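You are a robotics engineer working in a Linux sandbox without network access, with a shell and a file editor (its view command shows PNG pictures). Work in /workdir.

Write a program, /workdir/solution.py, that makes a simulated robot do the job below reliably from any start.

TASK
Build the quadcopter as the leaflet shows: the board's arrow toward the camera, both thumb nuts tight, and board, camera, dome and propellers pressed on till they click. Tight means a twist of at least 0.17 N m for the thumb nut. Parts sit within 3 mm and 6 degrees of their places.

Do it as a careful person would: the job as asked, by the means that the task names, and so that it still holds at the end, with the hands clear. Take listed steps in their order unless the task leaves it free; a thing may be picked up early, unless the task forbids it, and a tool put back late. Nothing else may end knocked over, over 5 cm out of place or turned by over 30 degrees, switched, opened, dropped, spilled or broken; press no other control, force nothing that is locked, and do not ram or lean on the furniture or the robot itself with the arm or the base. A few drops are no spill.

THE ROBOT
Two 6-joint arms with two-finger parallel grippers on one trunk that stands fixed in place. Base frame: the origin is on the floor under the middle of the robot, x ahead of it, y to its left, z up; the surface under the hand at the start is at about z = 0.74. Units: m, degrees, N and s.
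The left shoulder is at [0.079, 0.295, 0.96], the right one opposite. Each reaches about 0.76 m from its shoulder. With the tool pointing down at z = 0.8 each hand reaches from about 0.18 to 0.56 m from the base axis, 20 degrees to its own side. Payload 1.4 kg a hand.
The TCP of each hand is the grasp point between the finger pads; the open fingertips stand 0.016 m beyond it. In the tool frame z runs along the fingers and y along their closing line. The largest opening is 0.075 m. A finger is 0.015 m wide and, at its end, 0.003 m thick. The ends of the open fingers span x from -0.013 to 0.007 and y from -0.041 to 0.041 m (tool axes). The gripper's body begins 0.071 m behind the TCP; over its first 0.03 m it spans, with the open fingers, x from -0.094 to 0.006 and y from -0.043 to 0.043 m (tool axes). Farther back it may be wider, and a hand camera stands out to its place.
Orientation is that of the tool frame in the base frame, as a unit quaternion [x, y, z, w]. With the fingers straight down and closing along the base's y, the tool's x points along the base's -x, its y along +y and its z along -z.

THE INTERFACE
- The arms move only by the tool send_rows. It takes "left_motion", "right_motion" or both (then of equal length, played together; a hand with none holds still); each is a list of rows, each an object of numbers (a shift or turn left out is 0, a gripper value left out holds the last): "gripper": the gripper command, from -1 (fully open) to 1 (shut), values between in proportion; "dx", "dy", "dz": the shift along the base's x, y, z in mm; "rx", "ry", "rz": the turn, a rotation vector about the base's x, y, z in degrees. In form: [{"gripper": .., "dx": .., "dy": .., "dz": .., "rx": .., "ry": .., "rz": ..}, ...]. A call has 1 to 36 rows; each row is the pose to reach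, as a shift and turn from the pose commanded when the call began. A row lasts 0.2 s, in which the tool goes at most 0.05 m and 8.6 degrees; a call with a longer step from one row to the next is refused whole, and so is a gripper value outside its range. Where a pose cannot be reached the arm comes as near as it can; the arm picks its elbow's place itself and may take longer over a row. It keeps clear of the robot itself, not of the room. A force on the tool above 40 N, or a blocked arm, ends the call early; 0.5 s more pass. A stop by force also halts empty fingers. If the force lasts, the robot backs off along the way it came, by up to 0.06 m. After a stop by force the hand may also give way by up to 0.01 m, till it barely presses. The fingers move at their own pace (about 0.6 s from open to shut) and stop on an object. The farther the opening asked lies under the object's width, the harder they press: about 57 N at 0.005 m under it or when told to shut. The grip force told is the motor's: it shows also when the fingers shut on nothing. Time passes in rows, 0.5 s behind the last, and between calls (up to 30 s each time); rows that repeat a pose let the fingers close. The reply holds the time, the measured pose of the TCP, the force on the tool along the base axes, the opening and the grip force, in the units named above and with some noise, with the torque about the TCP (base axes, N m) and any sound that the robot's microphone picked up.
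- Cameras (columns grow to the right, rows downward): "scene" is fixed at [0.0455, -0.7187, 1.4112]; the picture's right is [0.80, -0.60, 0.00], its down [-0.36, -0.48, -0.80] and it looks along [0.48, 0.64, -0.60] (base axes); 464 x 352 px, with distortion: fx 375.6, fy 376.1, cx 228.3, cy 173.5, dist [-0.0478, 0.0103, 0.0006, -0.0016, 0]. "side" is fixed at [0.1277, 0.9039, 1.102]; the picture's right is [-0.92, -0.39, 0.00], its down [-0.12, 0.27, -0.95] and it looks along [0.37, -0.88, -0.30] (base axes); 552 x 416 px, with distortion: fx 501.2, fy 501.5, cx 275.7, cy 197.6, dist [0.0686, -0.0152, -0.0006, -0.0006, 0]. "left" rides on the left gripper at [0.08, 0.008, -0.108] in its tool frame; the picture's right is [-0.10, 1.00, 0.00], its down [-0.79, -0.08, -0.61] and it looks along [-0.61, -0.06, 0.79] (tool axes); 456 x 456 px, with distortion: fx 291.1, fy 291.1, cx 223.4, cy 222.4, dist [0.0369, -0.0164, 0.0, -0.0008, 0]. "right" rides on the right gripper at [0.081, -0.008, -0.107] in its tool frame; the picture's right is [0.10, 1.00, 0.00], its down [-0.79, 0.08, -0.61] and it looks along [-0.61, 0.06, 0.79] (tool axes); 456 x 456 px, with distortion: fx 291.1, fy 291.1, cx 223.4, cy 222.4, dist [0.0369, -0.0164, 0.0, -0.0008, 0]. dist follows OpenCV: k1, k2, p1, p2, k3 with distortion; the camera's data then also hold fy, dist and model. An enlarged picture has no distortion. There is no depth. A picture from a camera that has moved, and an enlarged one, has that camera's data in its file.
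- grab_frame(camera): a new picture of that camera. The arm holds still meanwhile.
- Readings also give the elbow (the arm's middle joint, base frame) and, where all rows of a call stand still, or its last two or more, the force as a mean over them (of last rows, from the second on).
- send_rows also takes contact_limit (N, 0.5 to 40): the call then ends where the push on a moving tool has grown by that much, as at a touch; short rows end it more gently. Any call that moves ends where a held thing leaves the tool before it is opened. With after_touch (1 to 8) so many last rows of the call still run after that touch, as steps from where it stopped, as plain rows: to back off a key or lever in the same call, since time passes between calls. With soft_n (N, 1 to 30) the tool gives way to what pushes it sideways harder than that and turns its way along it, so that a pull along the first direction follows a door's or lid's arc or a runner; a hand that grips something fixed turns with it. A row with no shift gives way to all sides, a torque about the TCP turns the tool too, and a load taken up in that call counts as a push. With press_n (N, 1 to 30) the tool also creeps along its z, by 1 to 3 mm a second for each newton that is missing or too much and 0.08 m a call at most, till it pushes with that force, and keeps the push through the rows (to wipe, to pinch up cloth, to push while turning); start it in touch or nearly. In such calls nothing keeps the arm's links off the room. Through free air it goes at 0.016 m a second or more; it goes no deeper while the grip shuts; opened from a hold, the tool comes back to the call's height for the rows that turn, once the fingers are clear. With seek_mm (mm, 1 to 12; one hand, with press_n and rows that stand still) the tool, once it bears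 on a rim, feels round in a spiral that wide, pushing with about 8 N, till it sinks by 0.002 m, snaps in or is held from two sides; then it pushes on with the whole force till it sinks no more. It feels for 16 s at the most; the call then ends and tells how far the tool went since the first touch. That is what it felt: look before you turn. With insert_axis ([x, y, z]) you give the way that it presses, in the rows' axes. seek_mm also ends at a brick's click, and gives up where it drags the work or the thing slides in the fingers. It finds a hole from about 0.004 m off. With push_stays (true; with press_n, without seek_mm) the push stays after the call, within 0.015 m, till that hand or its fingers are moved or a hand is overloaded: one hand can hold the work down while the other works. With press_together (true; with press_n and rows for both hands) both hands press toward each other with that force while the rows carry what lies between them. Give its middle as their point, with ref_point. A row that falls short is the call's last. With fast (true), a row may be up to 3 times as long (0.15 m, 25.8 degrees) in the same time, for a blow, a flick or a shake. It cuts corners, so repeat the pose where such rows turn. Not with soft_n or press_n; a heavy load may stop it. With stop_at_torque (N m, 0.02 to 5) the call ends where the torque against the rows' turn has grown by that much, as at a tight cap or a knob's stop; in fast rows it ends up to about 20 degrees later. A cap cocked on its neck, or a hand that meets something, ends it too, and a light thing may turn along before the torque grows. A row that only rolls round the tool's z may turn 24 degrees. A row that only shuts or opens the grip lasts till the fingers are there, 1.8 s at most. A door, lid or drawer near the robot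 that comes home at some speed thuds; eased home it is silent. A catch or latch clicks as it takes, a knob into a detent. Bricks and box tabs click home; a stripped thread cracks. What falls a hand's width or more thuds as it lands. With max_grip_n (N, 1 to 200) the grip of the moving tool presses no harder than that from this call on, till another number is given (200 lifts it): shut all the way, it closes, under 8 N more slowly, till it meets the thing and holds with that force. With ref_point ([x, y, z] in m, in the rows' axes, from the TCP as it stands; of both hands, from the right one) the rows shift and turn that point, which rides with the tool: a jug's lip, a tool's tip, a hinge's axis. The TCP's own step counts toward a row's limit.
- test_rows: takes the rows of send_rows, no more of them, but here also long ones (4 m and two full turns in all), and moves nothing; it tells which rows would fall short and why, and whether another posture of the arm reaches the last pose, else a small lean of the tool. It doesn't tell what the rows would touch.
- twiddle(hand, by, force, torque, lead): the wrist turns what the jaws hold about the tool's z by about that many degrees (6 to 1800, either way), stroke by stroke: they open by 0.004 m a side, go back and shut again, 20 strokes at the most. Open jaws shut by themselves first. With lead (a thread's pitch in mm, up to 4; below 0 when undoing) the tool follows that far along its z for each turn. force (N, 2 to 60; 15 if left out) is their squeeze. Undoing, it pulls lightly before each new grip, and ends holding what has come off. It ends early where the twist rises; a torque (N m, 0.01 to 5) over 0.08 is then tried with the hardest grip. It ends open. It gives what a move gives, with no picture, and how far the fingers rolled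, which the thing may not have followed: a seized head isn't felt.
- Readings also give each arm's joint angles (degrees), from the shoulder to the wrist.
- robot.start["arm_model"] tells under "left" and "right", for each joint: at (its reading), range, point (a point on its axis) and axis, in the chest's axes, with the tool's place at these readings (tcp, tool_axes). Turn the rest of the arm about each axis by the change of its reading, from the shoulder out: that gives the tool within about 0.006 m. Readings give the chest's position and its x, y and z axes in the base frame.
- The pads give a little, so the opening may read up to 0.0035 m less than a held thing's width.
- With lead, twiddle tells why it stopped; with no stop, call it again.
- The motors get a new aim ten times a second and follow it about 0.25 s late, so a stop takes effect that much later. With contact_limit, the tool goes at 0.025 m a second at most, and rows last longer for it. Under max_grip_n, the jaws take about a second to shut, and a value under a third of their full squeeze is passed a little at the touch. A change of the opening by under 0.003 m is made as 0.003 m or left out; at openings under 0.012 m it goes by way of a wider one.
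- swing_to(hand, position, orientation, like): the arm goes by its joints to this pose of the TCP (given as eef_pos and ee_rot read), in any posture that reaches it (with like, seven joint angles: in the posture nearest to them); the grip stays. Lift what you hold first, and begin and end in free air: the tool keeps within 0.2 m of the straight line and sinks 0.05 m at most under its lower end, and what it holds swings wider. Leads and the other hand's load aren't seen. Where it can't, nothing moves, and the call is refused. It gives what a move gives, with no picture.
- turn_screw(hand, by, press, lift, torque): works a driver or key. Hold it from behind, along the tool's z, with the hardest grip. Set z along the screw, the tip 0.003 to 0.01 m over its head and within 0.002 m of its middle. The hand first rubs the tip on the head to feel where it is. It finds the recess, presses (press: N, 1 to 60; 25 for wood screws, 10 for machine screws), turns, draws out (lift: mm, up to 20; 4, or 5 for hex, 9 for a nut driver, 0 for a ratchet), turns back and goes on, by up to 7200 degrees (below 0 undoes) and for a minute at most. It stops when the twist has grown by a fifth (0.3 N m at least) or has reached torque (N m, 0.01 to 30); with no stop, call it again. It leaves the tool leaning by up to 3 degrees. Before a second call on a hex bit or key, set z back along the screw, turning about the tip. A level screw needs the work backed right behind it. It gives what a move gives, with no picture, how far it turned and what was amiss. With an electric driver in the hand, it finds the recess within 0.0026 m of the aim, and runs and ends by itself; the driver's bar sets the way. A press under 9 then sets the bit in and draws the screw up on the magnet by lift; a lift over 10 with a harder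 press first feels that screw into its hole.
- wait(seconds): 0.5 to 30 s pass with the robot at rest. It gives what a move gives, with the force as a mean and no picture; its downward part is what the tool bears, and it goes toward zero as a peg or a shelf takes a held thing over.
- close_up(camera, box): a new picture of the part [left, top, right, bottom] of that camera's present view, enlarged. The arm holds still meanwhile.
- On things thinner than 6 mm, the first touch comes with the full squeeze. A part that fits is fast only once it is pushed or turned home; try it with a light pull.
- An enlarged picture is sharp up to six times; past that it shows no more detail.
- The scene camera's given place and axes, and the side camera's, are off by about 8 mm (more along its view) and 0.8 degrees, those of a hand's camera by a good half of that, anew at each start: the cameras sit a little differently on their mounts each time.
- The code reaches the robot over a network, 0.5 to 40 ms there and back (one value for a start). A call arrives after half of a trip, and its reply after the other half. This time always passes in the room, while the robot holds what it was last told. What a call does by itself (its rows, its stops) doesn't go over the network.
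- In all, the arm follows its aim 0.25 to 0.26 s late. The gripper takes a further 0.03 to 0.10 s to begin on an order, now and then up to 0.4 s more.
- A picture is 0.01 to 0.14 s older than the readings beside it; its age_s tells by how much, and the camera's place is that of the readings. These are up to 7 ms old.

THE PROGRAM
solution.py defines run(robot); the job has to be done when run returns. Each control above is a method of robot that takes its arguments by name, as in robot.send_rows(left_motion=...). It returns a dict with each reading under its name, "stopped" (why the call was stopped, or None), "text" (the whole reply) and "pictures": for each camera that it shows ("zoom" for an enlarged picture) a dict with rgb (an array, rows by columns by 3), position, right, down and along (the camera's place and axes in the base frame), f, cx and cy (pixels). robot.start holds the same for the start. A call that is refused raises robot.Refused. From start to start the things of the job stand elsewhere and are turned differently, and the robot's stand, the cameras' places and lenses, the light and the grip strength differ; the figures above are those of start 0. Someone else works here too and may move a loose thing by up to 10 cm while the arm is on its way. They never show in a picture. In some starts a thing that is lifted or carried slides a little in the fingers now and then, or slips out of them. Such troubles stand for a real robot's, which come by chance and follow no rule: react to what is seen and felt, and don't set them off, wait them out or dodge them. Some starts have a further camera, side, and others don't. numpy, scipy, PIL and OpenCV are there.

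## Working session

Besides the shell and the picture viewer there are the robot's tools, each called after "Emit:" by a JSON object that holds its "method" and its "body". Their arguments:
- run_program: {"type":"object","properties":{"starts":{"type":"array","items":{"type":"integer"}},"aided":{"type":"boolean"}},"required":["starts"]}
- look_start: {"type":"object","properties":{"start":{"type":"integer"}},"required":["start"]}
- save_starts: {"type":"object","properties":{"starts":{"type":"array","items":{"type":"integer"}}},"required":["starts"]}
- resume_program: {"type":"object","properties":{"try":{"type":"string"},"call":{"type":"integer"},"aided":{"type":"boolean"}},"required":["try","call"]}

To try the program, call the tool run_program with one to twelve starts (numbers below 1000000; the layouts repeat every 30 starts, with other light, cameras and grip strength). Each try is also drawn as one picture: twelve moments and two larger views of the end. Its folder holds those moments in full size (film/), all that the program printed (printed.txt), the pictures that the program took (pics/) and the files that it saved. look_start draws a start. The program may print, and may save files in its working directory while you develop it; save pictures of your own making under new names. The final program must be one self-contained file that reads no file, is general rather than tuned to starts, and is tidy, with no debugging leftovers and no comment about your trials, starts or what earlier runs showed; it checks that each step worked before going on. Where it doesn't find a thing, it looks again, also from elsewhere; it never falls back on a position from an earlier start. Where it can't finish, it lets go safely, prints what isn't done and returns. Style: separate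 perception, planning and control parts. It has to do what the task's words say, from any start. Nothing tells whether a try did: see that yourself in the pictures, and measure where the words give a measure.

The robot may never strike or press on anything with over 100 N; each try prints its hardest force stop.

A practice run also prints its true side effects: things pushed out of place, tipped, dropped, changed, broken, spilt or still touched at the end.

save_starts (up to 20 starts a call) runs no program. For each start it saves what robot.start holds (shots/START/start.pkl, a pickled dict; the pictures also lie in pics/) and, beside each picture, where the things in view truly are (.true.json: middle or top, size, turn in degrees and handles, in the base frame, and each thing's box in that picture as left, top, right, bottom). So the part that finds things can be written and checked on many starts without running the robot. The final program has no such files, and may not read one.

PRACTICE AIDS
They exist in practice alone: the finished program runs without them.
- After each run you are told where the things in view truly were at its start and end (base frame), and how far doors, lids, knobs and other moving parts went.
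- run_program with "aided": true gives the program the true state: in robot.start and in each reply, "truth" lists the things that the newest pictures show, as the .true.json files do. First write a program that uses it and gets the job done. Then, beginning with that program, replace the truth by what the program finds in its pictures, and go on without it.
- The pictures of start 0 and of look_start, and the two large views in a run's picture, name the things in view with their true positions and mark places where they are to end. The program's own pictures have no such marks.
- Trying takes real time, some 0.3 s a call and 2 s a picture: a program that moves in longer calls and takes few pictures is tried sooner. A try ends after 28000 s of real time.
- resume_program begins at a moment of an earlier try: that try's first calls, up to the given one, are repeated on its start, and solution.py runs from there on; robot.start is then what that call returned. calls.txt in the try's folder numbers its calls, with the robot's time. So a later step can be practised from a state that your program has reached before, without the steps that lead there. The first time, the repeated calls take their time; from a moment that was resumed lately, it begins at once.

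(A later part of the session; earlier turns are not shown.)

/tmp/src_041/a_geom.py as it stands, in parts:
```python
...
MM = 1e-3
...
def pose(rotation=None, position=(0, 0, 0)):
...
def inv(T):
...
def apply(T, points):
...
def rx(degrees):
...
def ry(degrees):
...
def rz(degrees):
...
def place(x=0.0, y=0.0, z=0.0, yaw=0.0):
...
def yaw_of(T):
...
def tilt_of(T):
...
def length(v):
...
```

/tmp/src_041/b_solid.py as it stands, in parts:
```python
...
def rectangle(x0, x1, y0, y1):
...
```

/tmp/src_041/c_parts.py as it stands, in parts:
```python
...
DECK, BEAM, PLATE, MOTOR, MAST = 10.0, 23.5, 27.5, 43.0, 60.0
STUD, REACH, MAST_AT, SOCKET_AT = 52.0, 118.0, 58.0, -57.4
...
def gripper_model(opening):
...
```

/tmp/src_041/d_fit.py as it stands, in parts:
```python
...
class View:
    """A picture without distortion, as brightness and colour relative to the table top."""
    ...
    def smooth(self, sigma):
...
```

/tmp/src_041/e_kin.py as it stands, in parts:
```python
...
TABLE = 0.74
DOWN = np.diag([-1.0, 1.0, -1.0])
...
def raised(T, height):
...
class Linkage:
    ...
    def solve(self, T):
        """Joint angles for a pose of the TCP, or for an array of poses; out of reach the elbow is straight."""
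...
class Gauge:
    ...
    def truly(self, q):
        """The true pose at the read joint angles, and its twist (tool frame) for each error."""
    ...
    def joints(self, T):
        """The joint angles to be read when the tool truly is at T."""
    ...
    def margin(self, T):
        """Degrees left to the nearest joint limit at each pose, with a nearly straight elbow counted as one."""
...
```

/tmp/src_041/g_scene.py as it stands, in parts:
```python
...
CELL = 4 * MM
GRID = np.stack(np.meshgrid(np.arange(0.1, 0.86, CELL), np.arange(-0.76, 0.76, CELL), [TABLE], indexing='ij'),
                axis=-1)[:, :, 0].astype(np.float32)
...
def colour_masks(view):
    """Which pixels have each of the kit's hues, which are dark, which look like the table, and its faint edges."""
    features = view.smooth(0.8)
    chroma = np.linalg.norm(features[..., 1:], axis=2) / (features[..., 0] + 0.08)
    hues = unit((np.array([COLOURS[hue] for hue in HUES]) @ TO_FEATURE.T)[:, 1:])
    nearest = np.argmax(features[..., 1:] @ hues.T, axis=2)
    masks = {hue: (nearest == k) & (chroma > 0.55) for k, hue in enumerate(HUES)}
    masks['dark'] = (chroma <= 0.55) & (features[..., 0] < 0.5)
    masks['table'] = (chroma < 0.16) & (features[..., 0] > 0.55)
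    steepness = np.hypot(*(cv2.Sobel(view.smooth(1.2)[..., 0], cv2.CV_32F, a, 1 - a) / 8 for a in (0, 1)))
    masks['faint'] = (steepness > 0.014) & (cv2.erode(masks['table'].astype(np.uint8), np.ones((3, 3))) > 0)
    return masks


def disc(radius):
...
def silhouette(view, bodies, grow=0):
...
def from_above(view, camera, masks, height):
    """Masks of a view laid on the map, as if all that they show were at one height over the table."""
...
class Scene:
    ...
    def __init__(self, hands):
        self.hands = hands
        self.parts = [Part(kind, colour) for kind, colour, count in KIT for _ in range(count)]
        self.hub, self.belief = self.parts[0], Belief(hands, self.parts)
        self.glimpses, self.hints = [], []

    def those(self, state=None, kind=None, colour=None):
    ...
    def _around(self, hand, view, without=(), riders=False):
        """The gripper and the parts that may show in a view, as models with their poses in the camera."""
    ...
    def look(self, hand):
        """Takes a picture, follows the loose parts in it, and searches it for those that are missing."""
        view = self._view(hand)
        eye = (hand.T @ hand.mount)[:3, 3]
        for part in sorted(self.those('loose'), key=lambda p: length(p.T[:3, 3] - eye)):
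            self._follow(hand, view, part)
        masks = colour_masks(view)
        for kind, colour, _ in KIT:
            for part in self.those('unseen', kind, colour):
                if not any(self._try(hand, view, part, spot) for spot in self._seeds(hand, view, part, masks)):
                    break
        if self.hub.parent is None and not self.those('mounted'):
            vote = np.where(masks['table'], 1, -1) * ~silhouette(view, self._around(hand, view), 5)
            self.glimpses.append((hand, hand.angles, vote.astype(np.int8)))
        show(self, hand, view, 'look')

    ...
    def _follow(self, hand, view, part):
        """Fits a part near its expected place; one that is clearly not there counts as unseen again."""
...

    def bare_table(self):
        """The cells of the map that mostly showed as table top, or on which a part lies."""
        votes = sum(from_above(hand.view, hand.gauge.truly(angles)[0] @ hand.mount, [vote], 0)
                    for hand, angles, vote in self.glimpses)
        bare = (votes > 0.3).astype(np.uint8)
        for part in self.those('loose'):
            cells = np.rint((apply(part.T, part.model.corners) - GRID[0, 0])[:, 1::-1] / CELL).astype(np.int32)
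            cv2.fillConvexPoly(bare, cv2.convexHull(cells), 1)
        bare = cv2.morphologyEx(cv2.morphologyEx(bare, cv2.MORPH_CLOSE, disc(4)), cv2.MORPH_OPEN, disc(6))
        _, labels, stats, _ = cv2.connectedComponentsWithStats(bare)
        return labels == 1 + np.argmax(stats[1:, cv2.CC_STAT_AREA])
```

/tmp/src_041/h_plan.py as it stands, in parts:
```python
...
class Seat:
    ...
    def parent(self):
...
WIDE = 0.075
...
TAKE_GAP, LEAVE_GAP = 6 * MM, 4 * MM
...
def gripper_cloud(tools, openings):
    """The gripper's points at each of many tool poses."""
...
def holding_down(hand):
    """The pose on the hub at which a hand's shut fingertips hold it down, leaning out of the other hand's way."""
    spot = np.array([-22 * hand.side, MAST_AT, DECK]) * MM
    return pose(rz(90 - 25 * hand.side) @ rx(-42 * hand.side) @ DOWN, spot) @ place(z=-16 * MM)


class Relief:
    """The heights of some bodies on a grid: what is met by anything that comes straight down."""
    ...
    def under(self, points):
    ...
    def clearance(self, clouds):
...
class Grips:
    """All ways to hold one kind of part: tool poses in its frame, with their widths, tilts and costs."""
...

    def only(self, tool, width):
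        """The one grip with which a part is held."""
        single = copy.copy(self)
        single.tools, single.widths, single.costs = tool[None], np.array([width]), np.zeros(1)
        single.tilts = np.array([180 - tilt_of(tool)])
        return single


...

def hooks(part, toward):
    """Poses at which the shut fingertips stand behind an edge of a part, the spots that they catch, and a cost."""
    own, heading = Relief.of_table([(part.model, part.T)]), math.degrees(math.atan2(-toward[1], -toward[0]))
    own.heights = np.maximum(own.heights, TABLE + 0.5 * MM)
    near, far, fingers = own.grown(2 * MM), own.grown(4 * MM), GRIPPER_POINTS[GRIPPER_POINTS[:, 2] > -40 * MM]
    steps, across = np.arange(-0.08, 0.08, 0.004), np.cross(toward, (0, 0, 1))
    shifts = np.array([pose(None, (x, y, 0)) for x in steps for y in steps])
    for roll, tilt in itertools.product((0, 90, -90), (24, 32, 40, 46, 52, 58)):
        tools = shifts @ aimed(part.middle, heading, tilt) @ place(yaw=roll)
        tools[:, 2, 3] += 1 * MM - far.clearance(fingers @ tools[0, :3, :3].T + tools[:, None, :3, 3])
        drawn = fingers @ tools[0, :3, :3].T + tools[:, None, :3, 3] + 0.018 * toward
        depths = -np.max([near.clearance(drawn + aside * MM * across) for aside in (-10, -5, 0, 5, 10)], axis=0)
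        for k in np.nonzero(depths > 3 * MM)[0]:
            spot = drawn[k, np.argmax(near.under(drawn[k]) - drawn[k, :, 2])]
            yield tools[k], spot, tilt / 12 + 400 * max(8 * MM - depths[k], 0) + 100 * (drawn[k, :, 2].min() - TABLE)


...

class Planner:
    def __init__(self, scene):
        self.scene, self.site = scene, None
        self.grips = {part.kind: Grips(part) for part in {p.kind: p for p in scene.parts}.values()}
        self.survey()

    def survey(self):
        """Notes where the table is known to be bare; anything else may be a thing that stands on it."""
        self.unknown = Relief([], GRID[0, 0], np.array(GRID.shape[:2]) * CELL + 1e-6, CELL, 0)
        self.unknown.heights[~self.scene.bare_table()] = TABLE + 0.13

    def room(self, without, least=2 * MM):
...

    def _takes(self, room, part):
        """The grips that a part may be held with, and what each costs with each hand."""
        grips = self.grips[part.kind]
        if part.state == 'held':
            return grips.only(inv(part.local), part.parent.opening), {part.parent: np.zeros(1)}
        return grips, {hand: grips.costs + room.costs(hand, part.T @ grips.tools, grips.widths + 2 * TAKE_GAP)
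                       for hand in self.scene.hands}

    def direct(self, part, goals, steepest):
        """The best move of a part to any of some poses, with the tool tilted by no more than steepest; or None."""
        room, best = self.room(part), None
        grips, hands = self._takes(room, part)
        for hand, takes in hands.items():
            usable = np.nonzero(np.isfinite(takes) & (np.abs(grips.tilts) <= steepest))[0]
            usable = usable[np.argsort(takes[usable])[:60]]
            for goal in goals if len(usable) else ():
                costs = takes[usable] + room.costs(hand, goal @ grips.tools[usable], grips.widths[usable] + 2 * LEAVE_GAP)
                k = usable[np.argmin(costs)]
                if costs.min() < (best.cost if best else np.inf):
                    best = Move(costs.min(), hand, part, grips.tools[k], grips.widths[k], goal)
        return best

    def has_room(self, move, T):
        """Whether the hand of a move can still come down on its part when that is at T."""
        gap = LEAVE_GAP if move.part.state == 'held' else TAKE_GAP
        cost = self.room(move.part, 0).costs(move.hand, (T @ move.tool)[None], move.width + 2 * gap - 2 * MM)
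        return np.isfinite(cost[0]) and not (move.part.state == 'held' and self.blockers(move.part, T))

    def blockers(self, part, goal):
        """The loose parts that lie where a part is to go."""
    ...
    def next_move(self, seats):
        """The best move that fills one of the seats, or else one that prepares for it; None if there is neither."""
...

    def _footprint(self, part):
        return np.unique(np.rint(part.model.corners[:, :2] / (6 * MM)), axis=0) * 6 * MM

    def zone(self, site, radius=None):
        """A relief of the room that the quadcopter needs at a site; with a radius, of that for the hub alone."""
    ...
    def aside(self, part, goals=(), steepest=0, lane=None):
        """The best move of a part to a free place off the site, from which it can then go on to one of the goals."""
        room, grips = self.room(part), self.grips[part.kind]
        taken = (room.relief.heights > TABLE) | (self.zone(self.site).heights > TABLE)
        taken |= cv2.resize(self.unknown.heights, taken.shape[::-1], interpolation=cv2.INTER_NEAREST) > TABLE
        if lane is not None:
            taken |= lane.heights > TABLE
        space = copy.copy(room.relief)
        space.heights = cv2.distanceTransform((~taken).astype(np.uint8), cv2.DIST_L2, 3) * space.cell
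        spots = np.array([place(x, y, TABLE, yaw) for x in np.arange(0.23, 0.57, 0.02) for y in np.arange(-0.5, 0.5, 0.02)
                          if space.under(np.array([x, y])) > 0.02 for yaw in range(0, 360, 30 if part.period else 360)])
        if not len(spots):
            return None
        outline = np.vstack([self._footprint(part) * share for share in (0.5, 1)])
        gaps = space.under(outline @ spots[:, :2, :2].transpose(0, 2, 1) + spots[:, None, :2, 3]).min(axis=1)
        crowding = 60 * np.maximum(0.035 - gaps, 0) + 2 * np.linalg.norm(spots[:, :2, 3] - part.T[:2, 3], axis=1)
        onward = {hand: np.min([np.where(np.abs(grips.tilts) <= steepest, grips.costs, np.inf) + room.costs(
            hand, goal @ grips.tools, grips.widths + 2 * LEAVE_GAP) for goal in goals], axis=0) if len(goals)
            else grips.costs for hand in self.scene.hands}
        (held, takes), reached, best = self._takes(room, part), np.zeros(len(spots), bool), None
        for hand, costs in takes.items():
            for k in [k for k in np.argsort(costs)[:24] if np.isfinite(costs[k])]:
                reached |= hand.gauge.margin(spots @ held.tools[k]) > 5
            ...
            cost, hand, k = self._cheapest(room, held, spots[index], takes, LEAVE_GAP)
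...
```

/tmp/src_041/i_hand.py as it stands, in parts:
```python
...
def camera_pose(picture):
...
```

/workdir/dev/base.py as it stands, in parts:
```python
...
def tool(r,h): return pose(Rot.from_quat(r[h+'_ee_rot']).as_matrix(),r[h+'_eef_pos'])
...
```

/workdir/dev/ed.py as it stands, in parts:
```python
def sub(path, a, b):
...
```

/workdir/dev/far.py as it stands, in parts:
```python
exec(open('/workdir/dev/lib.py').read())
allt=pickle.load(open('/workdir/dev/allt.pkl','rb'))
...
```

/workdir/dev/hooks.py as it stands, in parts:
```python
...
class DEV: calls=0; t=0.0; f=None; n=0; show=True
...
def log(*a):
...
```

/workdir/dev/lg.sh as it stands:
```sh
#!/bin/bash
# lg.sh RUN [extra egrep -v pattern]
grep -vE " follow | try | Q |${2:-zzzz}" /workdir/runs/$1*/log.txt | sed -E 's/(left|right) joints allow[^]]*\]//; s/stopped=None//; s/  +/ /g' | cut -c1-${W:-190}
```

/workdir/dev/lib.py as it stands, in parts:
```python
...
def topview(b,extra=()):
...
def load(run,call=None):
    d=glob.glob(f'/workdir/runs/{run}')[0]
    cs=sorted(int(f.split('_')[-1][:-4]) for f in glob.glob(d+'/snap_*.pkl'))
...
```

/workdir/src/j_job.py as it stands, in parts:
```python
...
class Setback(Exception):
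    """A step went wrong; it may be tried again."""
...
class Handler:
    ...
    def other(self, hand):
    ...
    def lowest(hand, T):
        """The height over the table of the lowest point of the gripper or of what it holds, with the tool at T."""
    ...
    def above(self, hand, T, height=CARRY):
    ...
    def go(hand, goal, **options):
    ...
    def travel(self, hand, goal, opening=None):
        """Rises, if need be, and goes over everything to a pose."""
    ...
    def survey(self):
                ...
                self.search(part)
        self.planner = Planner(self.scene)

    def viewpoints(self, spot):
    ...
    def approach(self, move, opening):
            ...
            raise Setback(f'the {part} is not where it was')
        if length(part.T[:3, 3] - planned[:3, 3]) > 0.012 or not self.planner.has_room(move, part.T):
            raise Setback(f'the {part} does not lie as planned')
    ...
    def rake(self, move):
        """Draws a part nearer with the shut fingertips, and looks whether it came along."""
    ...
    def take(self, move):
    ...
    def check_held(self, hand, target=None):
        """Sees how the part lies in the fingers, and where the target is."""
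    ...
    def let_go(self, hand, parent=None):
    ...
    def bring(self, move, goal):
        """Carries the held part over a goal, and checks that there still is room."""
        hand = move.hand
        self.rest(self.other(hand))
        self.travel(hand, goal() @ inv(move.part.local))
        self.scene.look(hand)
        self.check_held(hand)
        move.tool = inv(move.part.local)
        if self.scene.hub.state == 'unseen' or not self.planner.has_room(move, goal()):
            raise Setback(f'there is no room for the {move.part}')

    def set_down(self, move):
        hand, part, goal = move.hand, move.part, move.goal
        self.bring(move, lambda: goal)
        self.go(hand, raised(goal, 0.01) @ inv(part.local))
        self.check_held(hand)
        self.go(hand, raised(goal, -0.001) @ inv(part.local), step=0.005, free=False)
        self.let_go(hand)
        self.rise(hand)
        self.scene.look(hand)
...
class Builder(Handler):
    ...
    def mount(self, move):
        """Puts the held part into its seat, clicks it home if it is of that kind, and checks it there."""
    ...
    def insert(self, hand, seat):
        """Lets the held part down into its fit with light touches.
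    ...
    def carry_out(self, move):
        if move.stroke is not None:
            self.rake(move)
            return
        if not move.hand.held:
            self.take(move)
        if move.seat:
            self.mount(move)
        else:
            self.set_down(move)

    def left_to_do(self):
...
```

View /workdir/v/a.png

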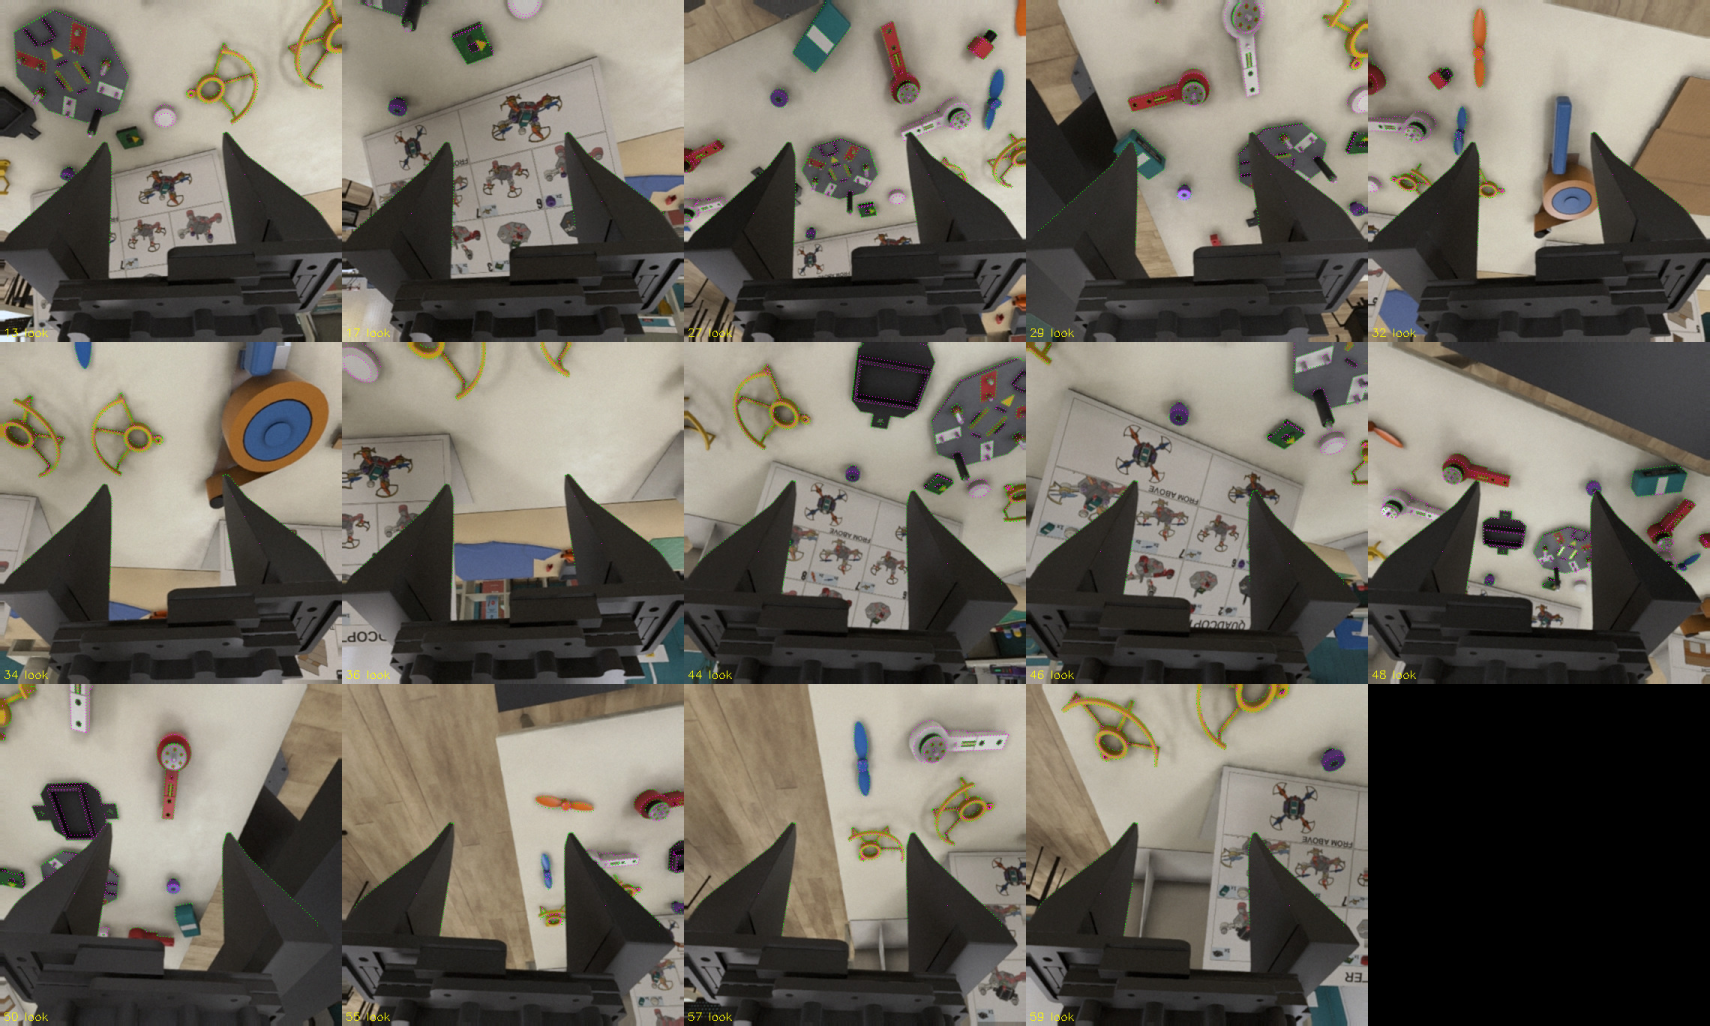

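```bash
cd /workdir && ls runs/041_start111/pics | sed -n 9,30p | tr '\n' ' '; cat > /tmp/map.py <<'E'
exec(open('/workdir/dev/lib.py').read())
def survey_views(run):
    b=load(run); d=glob.glob(f'/workdir/runs/{run}')[0]; last=DEV.calls; out=[]
    js=[json.load(open(f)) for f in sorted(glob.glob(d+'/pics/*.json'))[:90]]; fs=sorted(glob.glob(d+'/pics/*.json'))[:90]
    for hand,angles,vote in b.scene.glimpses:
        best=None
        for f,p in zip(fs,js):
            if f.endswith(hand.name+'.json'):
                e=np.abs(hand.linkage.solve(camera_pose(p)@inv(hand.told_mount))-angles).max()
                if best is None or e<best[0]: best=e,f,p
        e,f,p=best; p['rgb']=cv2.imread(f[:-4]+'png')[:,:,::-1]
        out.append((hand,angles,View(p,hand.white)))
    return b,out
def plain(view):
    masks=colour_masks(view)
    steep=np.hypot(*(cv2.Sobel(view.smooth(1.2)[...,0],cv2.CV_32F,a,1-a)/8 for a in (0,1)))
    return masks['table']&(cv2.dilate((steep>TH).astype(np.uint8),disc(R))==0)
TH,R=0.018,4
ims=[]
for r in sys.argv[1:]:
    b,vs=survey_views(r); sc=b.scene; layers=[]
    votes=[]
    for hand,angles,view in vs:
        cam=hand.gauge.truly(angles)[0]@hand.mount
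        bodies=[(gripper_model(WIDE),inv(hand.mount))]+[(p.model,inv(cam)@p.T) for p in sc.those('loose') if (inv(cam)@p.T)[2,3]>0.1]
        votes.append((view,cam,np.where(plain(view),1,-1)*~silhouette(view,bodies,9)))
    for h in (0,0.02,0.04): layers.append(sum(from_above(v,c,[x],h) for v,c,x in votes))
    bare=((layers[0]>0.3)&(layers[1]>-0.3)&(layers[2]>-0.3)).astype(np.uint8)
    raw=bare.copy()
    own=np.zeros_like(bare)
    for part in sc.those('loose'):
        cells=np.rint((apply(part.T,part.model.corners)-GRID[0,0])[:,1::-1]/CELL).astype(np.int32)
        cv2.fillConvexPoly(own,cv2.convexHull(cells),1)
    bare|=cv2.dilate(own,disc(5))&(layers[0]>-0.3)|own
    bare=cv2.morphologyEx(cv2.morphologyEx(bare,cv2.MORPH_CLOSE,disc(2)),cv2.MORPH_OPEN,disc(6))
    _,labels,stats,_=cv2.connectedComponentsWithStats(bare); bare=labels==1+np.argmax(stats[1:,cv2.CC_STAT_AREA])
    old=b.planner.unknown.heights<TABLE
    b.planner.unknown.heights[:]=np.where(bare,0,TABLE+.13)
    im=topview(b); s=900; px=lambda p:np.c_[(.7-p[...,1])*s,(.86-p[...,0])*s].round().astype(np.int32)
    for q in px(GRID[old&~bare]): cv2.rectangle(im,tuple(q-1),tuple(q+1),(60,60,140),-1)
    for q in px(GRID[~old&bare]): cv2.rectangle(im,tuple(q-1),tuple(q+1),(60,200,60),-1)
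    cv2.putText(im,r,(5,30),0,1,(0,255,255)); ims.append(cv2.resize(im,None,fx=.45,fy=.45,interpolation=cv2.INTER_AREA))
cv2.imwrite('v/a.png',np.vstack([np.hstack(ims[i:i+3]) for i in range(0,len(ims),3)]))
E
export OMP_NUM_THREADS=1 OPENBLAS_NUM_THREADS=1; python3 /tmp/map.py $(ls runs | grep 041_)
```

```text
006_left.json 006_left.png 007_zoom.json 007_zoom.png 009_left.json 009_left.png 010_zoom.json 010_zoom.png 011_zoom.json 011_zoom.png 012_zoom.json 012_zoom.png 013_zoom.json 013_zoom.png 014_zoom.json 014_zoom.png 016_left.json 016_left.png 017_zoom.json 017_zoom.png 019_zoom.json 019_zoom.png 
```

View /workdir/v/a.png

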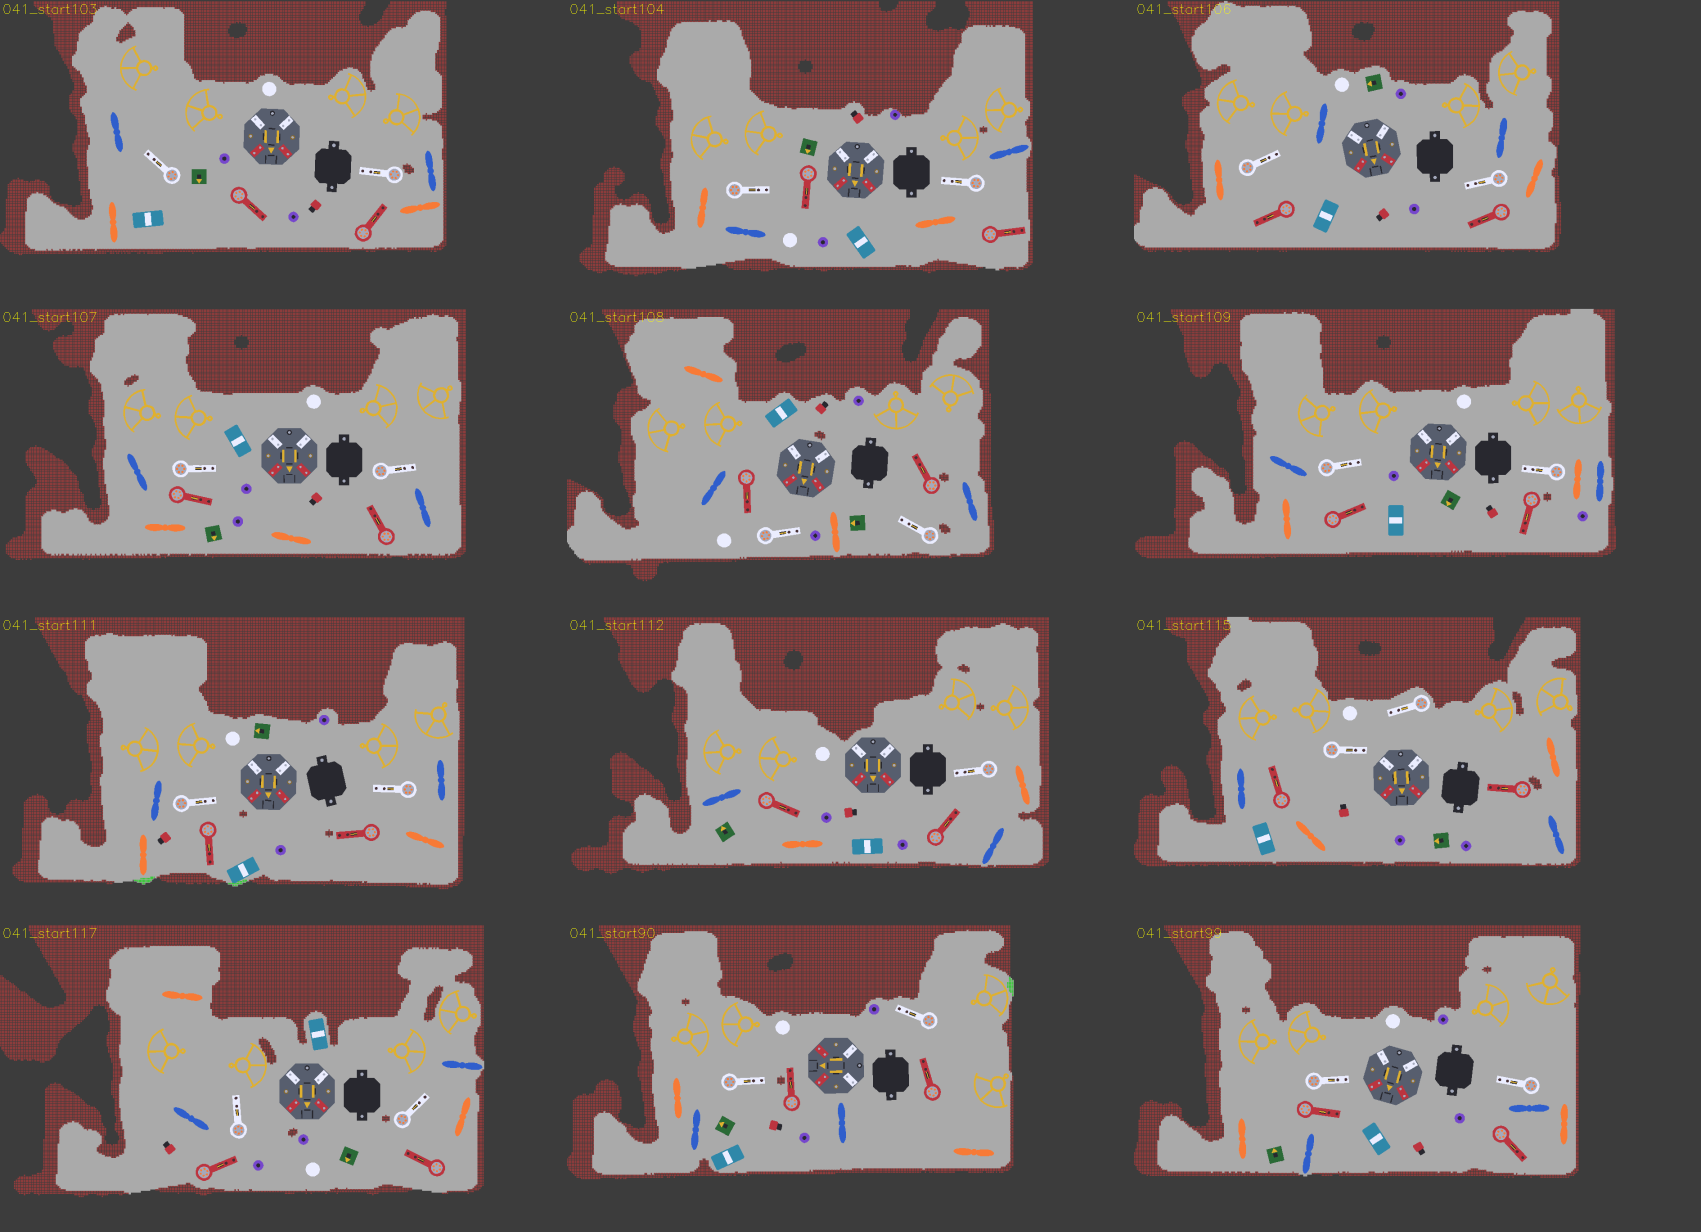

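```bash
cd /workdir && export OMP_NUM_THREADS=1 OPENBLAS_NUM_THREADS=1; W=170 dev/lg.sh 041_start106 "zzzz" | awk '$1>=165 && $1<=186' | grep -v "no way" | head -30; cat > /tmp/t2.py <<'E'
exec(open('/workdir/dev/lib.py').read())
b=load('041_start106',165); P=b.planner; sc=b.scene
m=P.next_move(b.left_to_do()[0]); print(m.part,m.goal[:2,3],m.cost)
h=m.hand; T=m.goal@m.tool
print(h.gauge.joints(T),h.gauge.margin(T),h.gauge.margin(raised(T,.07)),h.gauge.joints(raised(T,.07)), h.linkage.crook)
room=P.room(m.part)
print([r.clearance(gripper_cloud(T[None],m.width+2*LEAVE_GAP)) for r in room.margins])
for hand in b.hands:
    L=holding_down(hand)
    for T in (sc.hub.T@L, raised(sc.hub.T@L@place(z=-0.015),0.015), raised(sc.hub.T@L@place(z=-0.09),0.02)): print(hand.name,hand.gauge.joints(T),hand.gauge.margin(T))
E
python3 /tmp/t2.py
```

```text
165 157s misfit red camera 0.76 177.00 [ 0.07 0.07 0.73 -0.23 -0.14 -0.09]
165 157s SNAP 165
165 157s MOVE green board left 5.23 tilt 48.00 [65.66 10.75] [41. 26.] -150.00 aside
166 159s rows right 1 {} F [8.1, 1.8, -0.7] M [0.01, 0.06, -0.05] w 0.00
168 163s rows right 13 {} F [3.1, -0.5, 1.1] M [0.01, -0.04, -0.01] w 0.07
169 164s rows left 2 {} F [1.0, 1.6, -3.3] M [-0.03, -0.04, -0.05] w 0.03
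171 167s rows left 11 {} F [-11.6, 6.1, 0.4] M [-0.12, -0.03, -0.04] w 0.05
174 169s rows left 3 {} F [10.0, -3.5, -1.1] M [0.04, 0.12, -0.07] w 0.05
175 169s moved? 0.51 [ 1.68 0.24 0.48 -0.37 0.48 -0.05]
176 170s rows left 2 {} F [-2.4, 2.0, 0.8] M [0.0, 0.04, 0.0] w 0.05
176 170s take error [-1.67 0.24 -0.96 0.04 0.32 0.01]
177 172s rows left 1 {} F [-1.2, 0.9, 1.5] M [-0.05, 0.01, 0.01] w 0.03
177 172s gripped green board 34.90 36.00
178 173s rows left 3 {} F [9.4, -4.9, -2.7] M [-0.05, -0.09, 0.03] w 0.03
179 173s held green board 0.61 145.80 [-1.09 0.23 0.12 0.52 -1.42 0.11] free 0.67 [-0.93 0.24 -2.37 0.72 -9.62 0.17]
180 176s rows left 10 {} F [-1.3, 1.0, -0.5] M [0.04, -0.09, -0.06] w 0.03
182 176s held green board 0.65 148.80 [-1.1 -0.09 -0.03 -0.37 0.98 0.04] free 0.71 [-0.96 -0.19 0.74 -0.46 3.37 0.5 ]
182 176s SETBACK there is no room for the green board
183 183s rows left 4 {'contact_limit': 8} F [1.5, 0.2, 3.3] M [0.05, 0.15, -0.09] w 0.03
184 184s rows left 1 {} F [-0.6, 0.0, 1.4] M [0.02, 0.01, 0.03] w 0.05
185 185s rows left 3 {} F [2.1, -2.0, -3.1] M [0.01, -0.08, 0.02] w 0.05
186 188s rows left 11 {} F [-2.9, -3.2, -3.5] M [0.08, -0.02, 0.02] w 0.07
green board [0.41 0.26] 5.228938794609318
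[-18.75  28.04 141.35 -23.96 -32.94 -36.96] 26.598967257492603 29.506405413143455 [-18.71  12.35 138.41  -5.38 -32.92 -36.92] 13.761702760111376
[array([0.01]), array([0.01]), array([0.01])]
left [-17.84  65.59  64.49  58.14  43.58  10.75] 27.973743915614094
left [-16.64  63.27  62.74  63.29  43.42  12.35] 22.839317333440732
left [-10.8   63.32  48.6   82.44  42.3   19.98] 3.7255349638618185
right [ 26.65  69.55  55.77  54.17 -42.84   2.31] 22.13696222676817
right [ 25.47  67.    54.65  58.94 -42.84   0.7 ] 21.015740074027
right [ 19.69  65.58  43.51  76.86 -42.49  -7.14] 9.245216187327628
```

```bash
cd /workdir && export OMP_NUM_THREADS=1 OPENBLAS_NUM_THREADS=1; sed -n 1,30p src/c_parts.py; cat > /tmp/t2.py <<'E'
exec(open('/workdir/dev/lib.py').read())
from scipy.spatial import cKDTree
for r,c in (('041_start111',98),('041_start106',130),('041_start108',140)):
    b=load(r,c); P=b.planner; sc=b.scene
    m=P.next_move(b.left_to_do()[0]); print(r,m.part,m.hand.name,sc.hub.T[:2,3],yaw_of(m.goal@m.tool@pose(DOWN)),[h.gauge.error[:3]*1e3 for h in b.hands])
    if m.part.kind!='camera': continue
    tree=cKDTree(gripper_cloud((m.goal@m.tool)[None],m.width)[0]); hand=b.other(m.hand)
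    for lean in (42,50):
      for hd in (25,15,5,-5):
        spot=np.array([-22*hand.side,MAST_AT,DECK])*MM
        T=sc.hub.T@pose(rz(90-hd*hand.side)@rx(-lean*hand.side)@DOWN,spot)@place(z=-16*MM)
        pre=pose(None,(0,0.05*hand.side,0.06))@T
        cl=gripper_cloud(T[None],0)[0]
        print(lean,hd,'gap',tree.query(cl)[0].min()*1e3//1,tree.query(gripper_cloud(pre[None],0)[0])[0].min()*1e3//1,'low',np.sort(cl[:,2])[:1]-TABLE,'margins',hand.gauge.margin(T).round(),hand.gauge.margin(raised(T@place(z=-.015),.015)).round(),hand.gauge.margin(pre).round(),hand.gauge.margin(raised(T@place(z=-.09),.02)).round())
E
python3 /tmp/t2.py
```

```text
# ======================================================================================
# Perception: the kit and the gripper (mm; each part stands on z = 0)
# ======================================================================================

DECK, BEAM, PLATE, MOTOR, MAST = 10.0, 23.5, 27.5, 43.0, 60.0
STUD, REACH, MAST_AT, SOCKET_AT = 52.0, 118.0, 58.0, -57.4
ARM_COLOURS = {45: 'white', 135: 'white', 225: 'red', 315: 'red'}
PROP_COLOURS = {45: 'blue', 135: 'orange', 225: 'blue', 315: 'orange'}


def bevelled(a, b, z0, z1, cut, colour, edges):
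    rings = ((cut, z0), (0, z0 + cut), (0, z1 - cut), (cut, z1))
    return Solid([[(x, y, z) for x, y in cut_rectangle(a - d, b - d, 0.02 if d else cut)] for d, z in rings],
                 colour, edges)


def pin(x, y, radius, z0, z1, colour):
    return lathe(x, y, [(radius, z0), (radius, z1 - 1.5), (radius - 1, z1)], colour, 12, 'outline')


def tab(x0, x1, y0, y1):
    rings = ((0, DECK), (0, DECK + 3.2), (0.7, DECK + 3.9))
    return Solid([[(x, y, z) for x, y in rectangle(x0 + d, x1 - d, y0 + d, y1 - d)] for d, z in rings],
                 'black', 'outline')


def hub_solids(colour):
    solids = [prism(cut_rectangle(68, 68, 39.8), 5, DECK, colour), prism(circle(0, 0, 55, 8), 0, 5, 'black', 'none'),
              tab(-7.5, 7.5, -47.1, -45), patch([(-7.1, -27), (0, -40.2), (7.1, -27)], DECK, 'yellow'),
              lathe(0, MAST_AT, [(5.9, DECK), (5.9, MAST - 0.8), (5.1, MAST)], 'black', 16, 'outline'),
041_start111 red camera left [0.36 0.02] -0.14857674352738173 [array([-7.05,  7.46, -0.9 ]), array([-34.19,  11.47,   0.17])]
42 25 gap 18.0 31.0 low [0.01] margins 4.0 2.0 6.0 -20.0
42 15 gap 16.0 30.0 low [0.01] margins 27.0 27.0 24.0 14.0
42 5 gap 14.0 29.0 low [0.01] margins 33.0 33.0 32.0 32.0
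42 -5 gap 11.0 28.0 low [0.01] margins 36.0 36.0 34.0 34.0
50 25 gap 24.0 32.0 low [0.01] margins -2.0 -6.0 1.0 -20.0
50 15 gap 19.0 31.0 low [0.01] margins 23.0 23.0 23.0 14.0
50 5 gap 15.0 30.0 low [0.01] margins 25.0 25.0 24.0 23.0
50 -5 gap 10.0 29.0 low [0.01] margins 29.0 28.0 26.0 26.0
041_start106 red camera left [0.35 0.04] -0.56801965324808 [array([-13.1 ,   6.02,   0.2 ]), array([-15.09,   5.34,  -0.02])]
42 25 gap 18.0 32.0 low [0.01] margins 22.0 21.0 23.0 9.0
42 15 gap 16.0 31.0 low [0.01] margins 34.0 33.0 33.0 29.0
42 5 gap 14.0 30.0 low [0.01] margins 36.0 36.0 35.0 34.0
42 -5 gap 11.0 29.0 low [0.01] margins 40.0 39.0 38.0 37.0
50 25 gap 24.0 32.0 low [0.01] margins 20.0 19.0 20.0 5.0
50 15 gap 19.0 31.0 low [0.01] margins 26.0 25.0 25.0 25.0
50 5 gap 15.0 30.0 low [0.01] margins 28.0 28.0 27.0 26.0
50 -5 gap 10.0 29.0 low [0.01] margins 33.0 32.0 30.0 29.0
041_start108 grey hub left [0.47 0.11] -120.00000000000004 [array([ 2.72, -2.88, -3.49]), array([-3.07,  1.  , -1.8 ])]
```

```bash
cd /workdir && cat > /tmp/e1.py <<'E'
import sys; sys.path.insert(0,'/workdir/dev')
from ed import *
g,h,j='src/g_scene.py','src/h_plan.py','src/j_job.py'
sub(h,"rz(90 - 25 * hand.side) @ rx(-42 * hand.side)","rz(90 - 10 * hand.side) @ rx(-47 * hand.side)")
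sub(g,'''    """Which pixels have each of the kit's hues, which are dark, which look like the table, and its faint edges."""''',
'''    """Which pixels have each of the kit's hues, are dark, or look like the table: with faint edges, or plain."""''')
sub(g,'''np.ones((3, 3))) > 0)
    return masks''','''np.ones((3, 3))) > 0)
    masks['plain'] = masks['table'] & (cv2.dilate((steepness > 0.018).astype(np.uint8), disc(4)) == 0)
    return masks''')
sub(g,'''        for part in sorted(self.those('loose'), key=lambda p: length(p.T[:3, 3] - eye)):
            self._follow(hand, view, part)
        masks''','''        loose = sorted(self.those('loose'), key=lambda part: length(part.T[:3, 3] - eye))
        if not any([self._follow(hand, view, part) for part in loose]) and len(loose) > len(self.those('loose')) + 1:
            # When nothing is where it should be, the picture was taken while the arm still swayed.
            for part in loose:
                part.state = 'loose'
            return
        masks''')
sub(g,'''        if self.hub.parent is None and not self.those('mounted'):
            vote = np.where(masks['table'], 1, -1) * ~silhouette(view, self._around(hand, view), 5)
            self.glimpses.append((hand, hand.angles, vote.astype(np.int8)))
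''','''        if self.bare is None:
            self.glimpses.append((hand, hand.angles, masks['plain']))
''')
sub(g,"self.glimpses, self.hints = [], []","self.glimpses, self.hints, self.bare = [], [], None")
s=open(g).read(); i=s.index("    def bare_table(self):")
s=s[:i]+'''    def map_table(self):
        """Finds the cells of the map with plain table top or a part in them, and with nothing else above."""
        votes, own = np.zeros((3, *GRID.shape[:2])), np.zeros(GRID.shape[:2], np.uint8)
        for hand, angles, plain in self.glimpses:
            camera = hand.gauge.truly(angles)[0] @ hand.mount
            bodies = [(part.model, inv(camera) @ part.T) for part in self.those('loose')]
            bodies = [(gripper_model(WIDE), inv(hand.mount))] + [(model, T) for model, T in bodies if T[2, 3] > 0.1]
            vote = np.where(plain, 1, -1) * ~silhouette(hand.view, bodies, 9)
            votes += [from_above(hand.view, camera, [vote], height) for height in (0, 0.02, 0.04)]
        for part in self.those('loose'):
            cells = np.rint((apply(part.T, part.model.corners) - GRID[0, 0])[:, 1::-1] / CELL).astype(np.int32)
            cv2.fillConvexPoly(own, cv2.convexHull(cells), 1)
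        bare = (votes[0] > 0.3) & np.all(votes > -0.3, axis=0) | cv2.dilate(own, disc(5)) & (votes[0] > -0.3) | own
        _, labels, stats, _ = cv2.connectedComponentsWithStats(1 - cv2.morphologyEx(bare, cv2.MORPH_CLOSE, disc(2)))
        bare = ((labels == 0) | (stats[labels, cv2.CC_STAT_AREA] < 60)).astype(np.uint8)
        _, labels, stats, _ = cv2.connectedComponentsWithStats(cv2.morphologyEx(bare, cv2.MORPH_OPEN, disc(6)))
        self.bare = labels == 1 + np.argmax(stats[1:, cv2.CC_STAT_AREA])
'''
open(g,'w').write(s)
sub(h,'''        self.scene, self.site = scene, None
        self.grips = {part.kind: Grips(part) for part in {p.kind: p for p in scene.parts}.values()}
        self.survey()

    def survey(self):
        """Notes where the table is known to be bare; anything else may be a thing that stands on it."""
        self.unknown = Relief([], GRID[0, 0], np.array(GRID.shape[:2]) * CELL + 1e-6, CELL, 0)
        self.unknown.heights[~self.scene.bare_table()] = TABLE + 0.13
''','''        self.scene, self.site, self.failures = scene, None, []
        self.grips = {part.kind: Grips(part) for part in {p.kind: p for p in scene.parts}.values()}
        # Wherever the table is not known to be bare, a thing may stand on it.
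        self.unknown = Relief([], GRID[0, 0], np.array(GRID.shape[:2]) * CELL + 1e-6, CELL, 0)
        self.unknown.heights[~scene.bare] = TABLE + 0.13
''')
sub(h,'class Planner:\n','class Planner:\n    """Chooses the moves that fill the seats, and those that make way for them; it shuns what has failed before."""\n\n')
sub(h,'''    def only(self, tool, width):
        """The one grip with which a part is held."""
        single = copy.copy(self)
        single.tools, single.widths, single.costs = tool[None], np.array([width]), np.zeros(1)
        single.tilts = np.array([180 - tilt_of(tool)])
        return single
''','''    def as_held(self, part, level):
        """The grip with which a part is held. If it need not be level, also those with which it would be."""
        held, pitches = copy.copy(self), np.array([0] if level else [0, -6, 6, -12, 12, -20, 20, -30, 30])
        held.tools = np.array([inv(part.local) @ pose(ry(pitch)) for pitch in pitches])
        held.widths, held.costs = np.full(len(pitches), part.parent.opening), np.abs(pitches) / 3
        held.tilts = np.array([180 - tilt_of(tool) for tool in held.tools])
        return held
''')
sub(h,'''    def _takes(self, room, part):
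        """The grips that a part may be held with, and what each costs with each hand."""
        grips = self.grips[part.kind]
        if part.state == 'held':
            return grips.only(inv(part.local), part.parent.opening), {part.parent: np.zeros(1)}
        return grips, {hand: grips.costs + room.costs(hand, part.T @ grips.tools, grips.widths + 2 * TAKE_GAP)
                       for hand in self.scene.hands}
''','''    def _takes(self, room, part, level):
        """The grips that a part may be held with, and what each costs with each hand."""
        grips = self.grips[part.kind]
        if part.state == 'held':
            held = grips.as_held(part, level)
            return held, {part.parent: held.costs}
        takes = {hand: grips.costs + room.costs(hand, part.T @ grips.tools, grips.widths + 2 * TAKE_GAP)
                 for hand in self.scene.hands}
        for failure in (failure for failure in self.failures if failure.part is part):
            takes[failure.hand] += 1.5 * (np.sum(grips.tools[:, :3, :3] * failure.tool[:3, :3], axis=(1, 2)) > 2.97)
        return grips, takes
''')
sub(h,"        grips, hands = self._takes(room, part)\n","        grips, hands = self._takes(room, part, True)\n")
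sub(h,'''    def has_room(self, move, T):
        """Whether the hand of a move can still come down on its part when that is at T."""
        gap = LEAVE_GAP if move.part.state == 'held' else TAKE_GAP
        cost = self.room(move.part, 0).costs(move.hand, (T @ move.tool)[None], move.width + 2 * gap - 2 * MM)
        return np.isfinite(cost[0]) and not (move.part.state == 'held' and self.blockers(move.part, T))
''','''    def can_take(self, move):
        """Whether the hand of a move can still come down on its part."""
        room, opening = self.room(move.part, 0), move.width + 2 * TAKE_GAP - 2 * MM
        return np.isfinite(room.costs(move.hand, (move.part.T @ move.tool)[None], opening)[0])

    def can_leave(self, move, goal):
        """Suits a move to how its part now lies in the fingers, and tells whether there is room at the goal."""
        held = self.grips[move.part.kind].as_held(move.part, move.seat is not None)
        costs = self.room(move.part).costs(move.hand, goal @ held.tools, held.widths + 2 * LEAVE_GAP - 2 * MM)
        move.tool = held.tools[np.argmin(held.costs + costs)]
        return np.isfinite(costs.min()) and not self.blockers(move.part, goal)
''')
sub(h,'''    def _footprint(self, part):
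        return np.unique(np.rint(part.model.corners[:, :2] / (6 * MM)), axis=0) * 6 * MM

''','')
sub(h,'''        spots = np.array([place(x, y, TABLE, yaw) for x in np.arange(0.23, 0.57, 0.02) for y in np.arange(-0.5, 0.5, 0.02)
''','''        spots = np.array([place(x, y, TABLE, yaw) for x in np.arange(0.23, 0.6, 0.02) for y in np.arange(-0.54, 0.55, 0.02)
''')
sub(h,'''        outline = np.vstack([self._footprint(part) * share for share in (0.5, 1)])
        gaps = space.under(outline @ spots[:, :2, :2].transpose(0, 2, 1) + spots[:, None, :2, 3]).min(axis=1)
        crowding = 60 * np.maximum(0.035 - gaps, 0) + 2 * np.linalg.norm(spots[:, :2, 3] - part.T[:2, 3], axis=1)
''','''        gaps = space.under(footprint(part) @ spots[:, :2, :2].transpose(0, 2, 1) + spots[:, None, :2, 3]).min(axis=1)
        crowding = 60 * np.maximum(0.035 - gaps, 0) + 2 * np.linalg.norm(spots[:, :2, 3] - part.T[:2, 3], axis=1)
        for failure in self.failures:
            crowding += 4 * (np.linalg.norm(spots[:, :2, 3] - failure.goal[:2, 3], axis=1) < 0.03)
''')
sub(h,"self._takes(room, part), np.zeros","self._takes(room, part, False), np.zeros")
sub(h,'''def hooks(part, toward):''','''def footprint(part):
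    """Points that cover the outline of a part from above, in its own frame."""
    own = Relief([(part.model, np.eye(4))], (-0.12, -0.12), (0.24, 0.24), 1 * MM, -1.0)
    return np.unique(np.rint((np.argwhere(own.heights > 0) * own.cell + own.corner) / (4 * MM)), axis=0) * 4 * MM


def hooks(part, toward):''')
sub(j,"not self.planner.has_room(move, part.T):","not self.planner.can_take(move):")
sub(j,'''        self.planner = Planner(self.scene)
''','''        self.scene.map_table()
        self.planner = Planner(self.scene)
''')
sub(j,'''        self.travel(hand, goal() @ inv(move.part.local))
        self.scene.look(hand)
        self.check_held(hand)
        move.tool = inv(move.part.local)
        if self.scene.hub.state == 'unseen' or not self.planner.has_room(move, goal()):
''','''        self.travel(hand, goal() @ move.tool)
        self.scene.look(hand)
        self.check_held(hand)
        if self.scene.hub.state == 'unseen' or not self.planner.can_leave(move, goal()):
''')
sub(j,'''        hand, part, goal = move.hand, move.part, move.goal
        self.bring(move, lambda: goal)
        self.go(hand, raised(goal, 0.01) @ inv(part.local))
        self.check_held(hand)
        self.go(hand, raised(goal, -0.001) @ inv(part.local), step=0.005, free=False)
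        self.let_go(hand)
''','''        hand = move.hand
        self.bring(move, lambda: move.goal)
        T = move.goal @ move.tool
        self.go(hand, raised(T, 0.01 - self.lowest(hand, T)))
        self.check_held(hand)
        self.go(hand, raised(T, -0.001 - self.lowest(hand, T)), step=0.005, free=False)
        log('DOWN', self.lowest(hand, hand.T) / MM)
        if self.lowest(hand, hand.T) > 6 * MM:
            raise Setback(f'something lies under the {move.part}')
        self.let_go(hand)
''')
sub(j,'''        if move.stroke is not None:
            self.rake(move)
            return
        if not move.hand.held:
            self.take(move)
        if move.seat:
            self.mount(move)
        else:
            self.set_down(move)
''','''        """Makes a move; it stays among the planner's failures unless it comes to its end."""
        self.planner.failures.append(move)
        if move.stroke is not None:
            self.rake(move)
        else:
            if not move.hand.held:
                self.take(move)
            self.mount(move) if move.seat else self.set_down(move)
        self.planner.failures.pop()
''')
E
python3 /tmp/e1.py && grep -n "WIDE" src/*.py | head -5; cat src/a_geom.py | sed -n 1,60p
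```

```text
"""Builds the kit quadcopter as its leaflet shows.

Perception: every part has a solid model whose edges are fitted to the hand cameras' pictures.
Planning:   chooses where to build, which hand and grip to use, and where to set things aside.
Control:    closes the loop on the readings and on the fitted poses, and checks every step.
"""
import contextlib
import copy
import functools
import itertools
import math
import time

import cv2
import numpy as np
from scipy.spatial.transform import Rotation

# ======================================================================================
# Geometry
# ======================================================================================

MM = 1e-3
DEG = math.pi / 180


def pose(rotation=None, position=(0, 0, 0)):
    T = np.eye(4)
    if rotation is not None:
        T[:3, :3] = rotation
    T[:3, 3] = position
    return T


def inv(T):
    return pose(T[:3, :3].T, -T[:3, :3].T @ T[:3, 3])


def apply(T, points):
    return np.asarray(points, float) @ T[:3, :3].T + T[:3, 3]


def turn(vector):
    return cv2.Rodrigues(np.asarray(vector, float))[0]


def turn_of(R):
    return Rotation.from_matrix(R).as_rotvec()


def rx(degrees):
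    return turn([degrees * DEG, 0, 0])


def ry(degrees):
    return turn([0, degrees * DEG, 0])


def rz(degrees):
    return turn([0, 0, degrees * DEG])
Traceback (most recent call last):
  File "/tmp/e1.py", line 4, in <module>
    sub(h,"rz(90 - 25 * hand.side) @ rx(-42 * hand.side)","rz(90 - 10 * hand.side) @ rx(-47 * hand.side)")
    ~~~^^^^^^^^^^^^^^^^^^^^^^^^^^^^^^^^^^^^^^^^^^^^^^^^^^^^^^^^^^^^^^^^^^^^^^^^^^^^^^^^^^^^^^^^^^^^^^^^^^^
  File "/workdir/dev/ed.py", line 2, in sub
    path=path if path[0]=='/' else '/workdir/src/'+path; s=open(path).read()
                                                           ~~~~^^^^^^
FileNotFoundError: [Errno 2] No such file or directory: '/workdir/src/src/h_plan.py'
```

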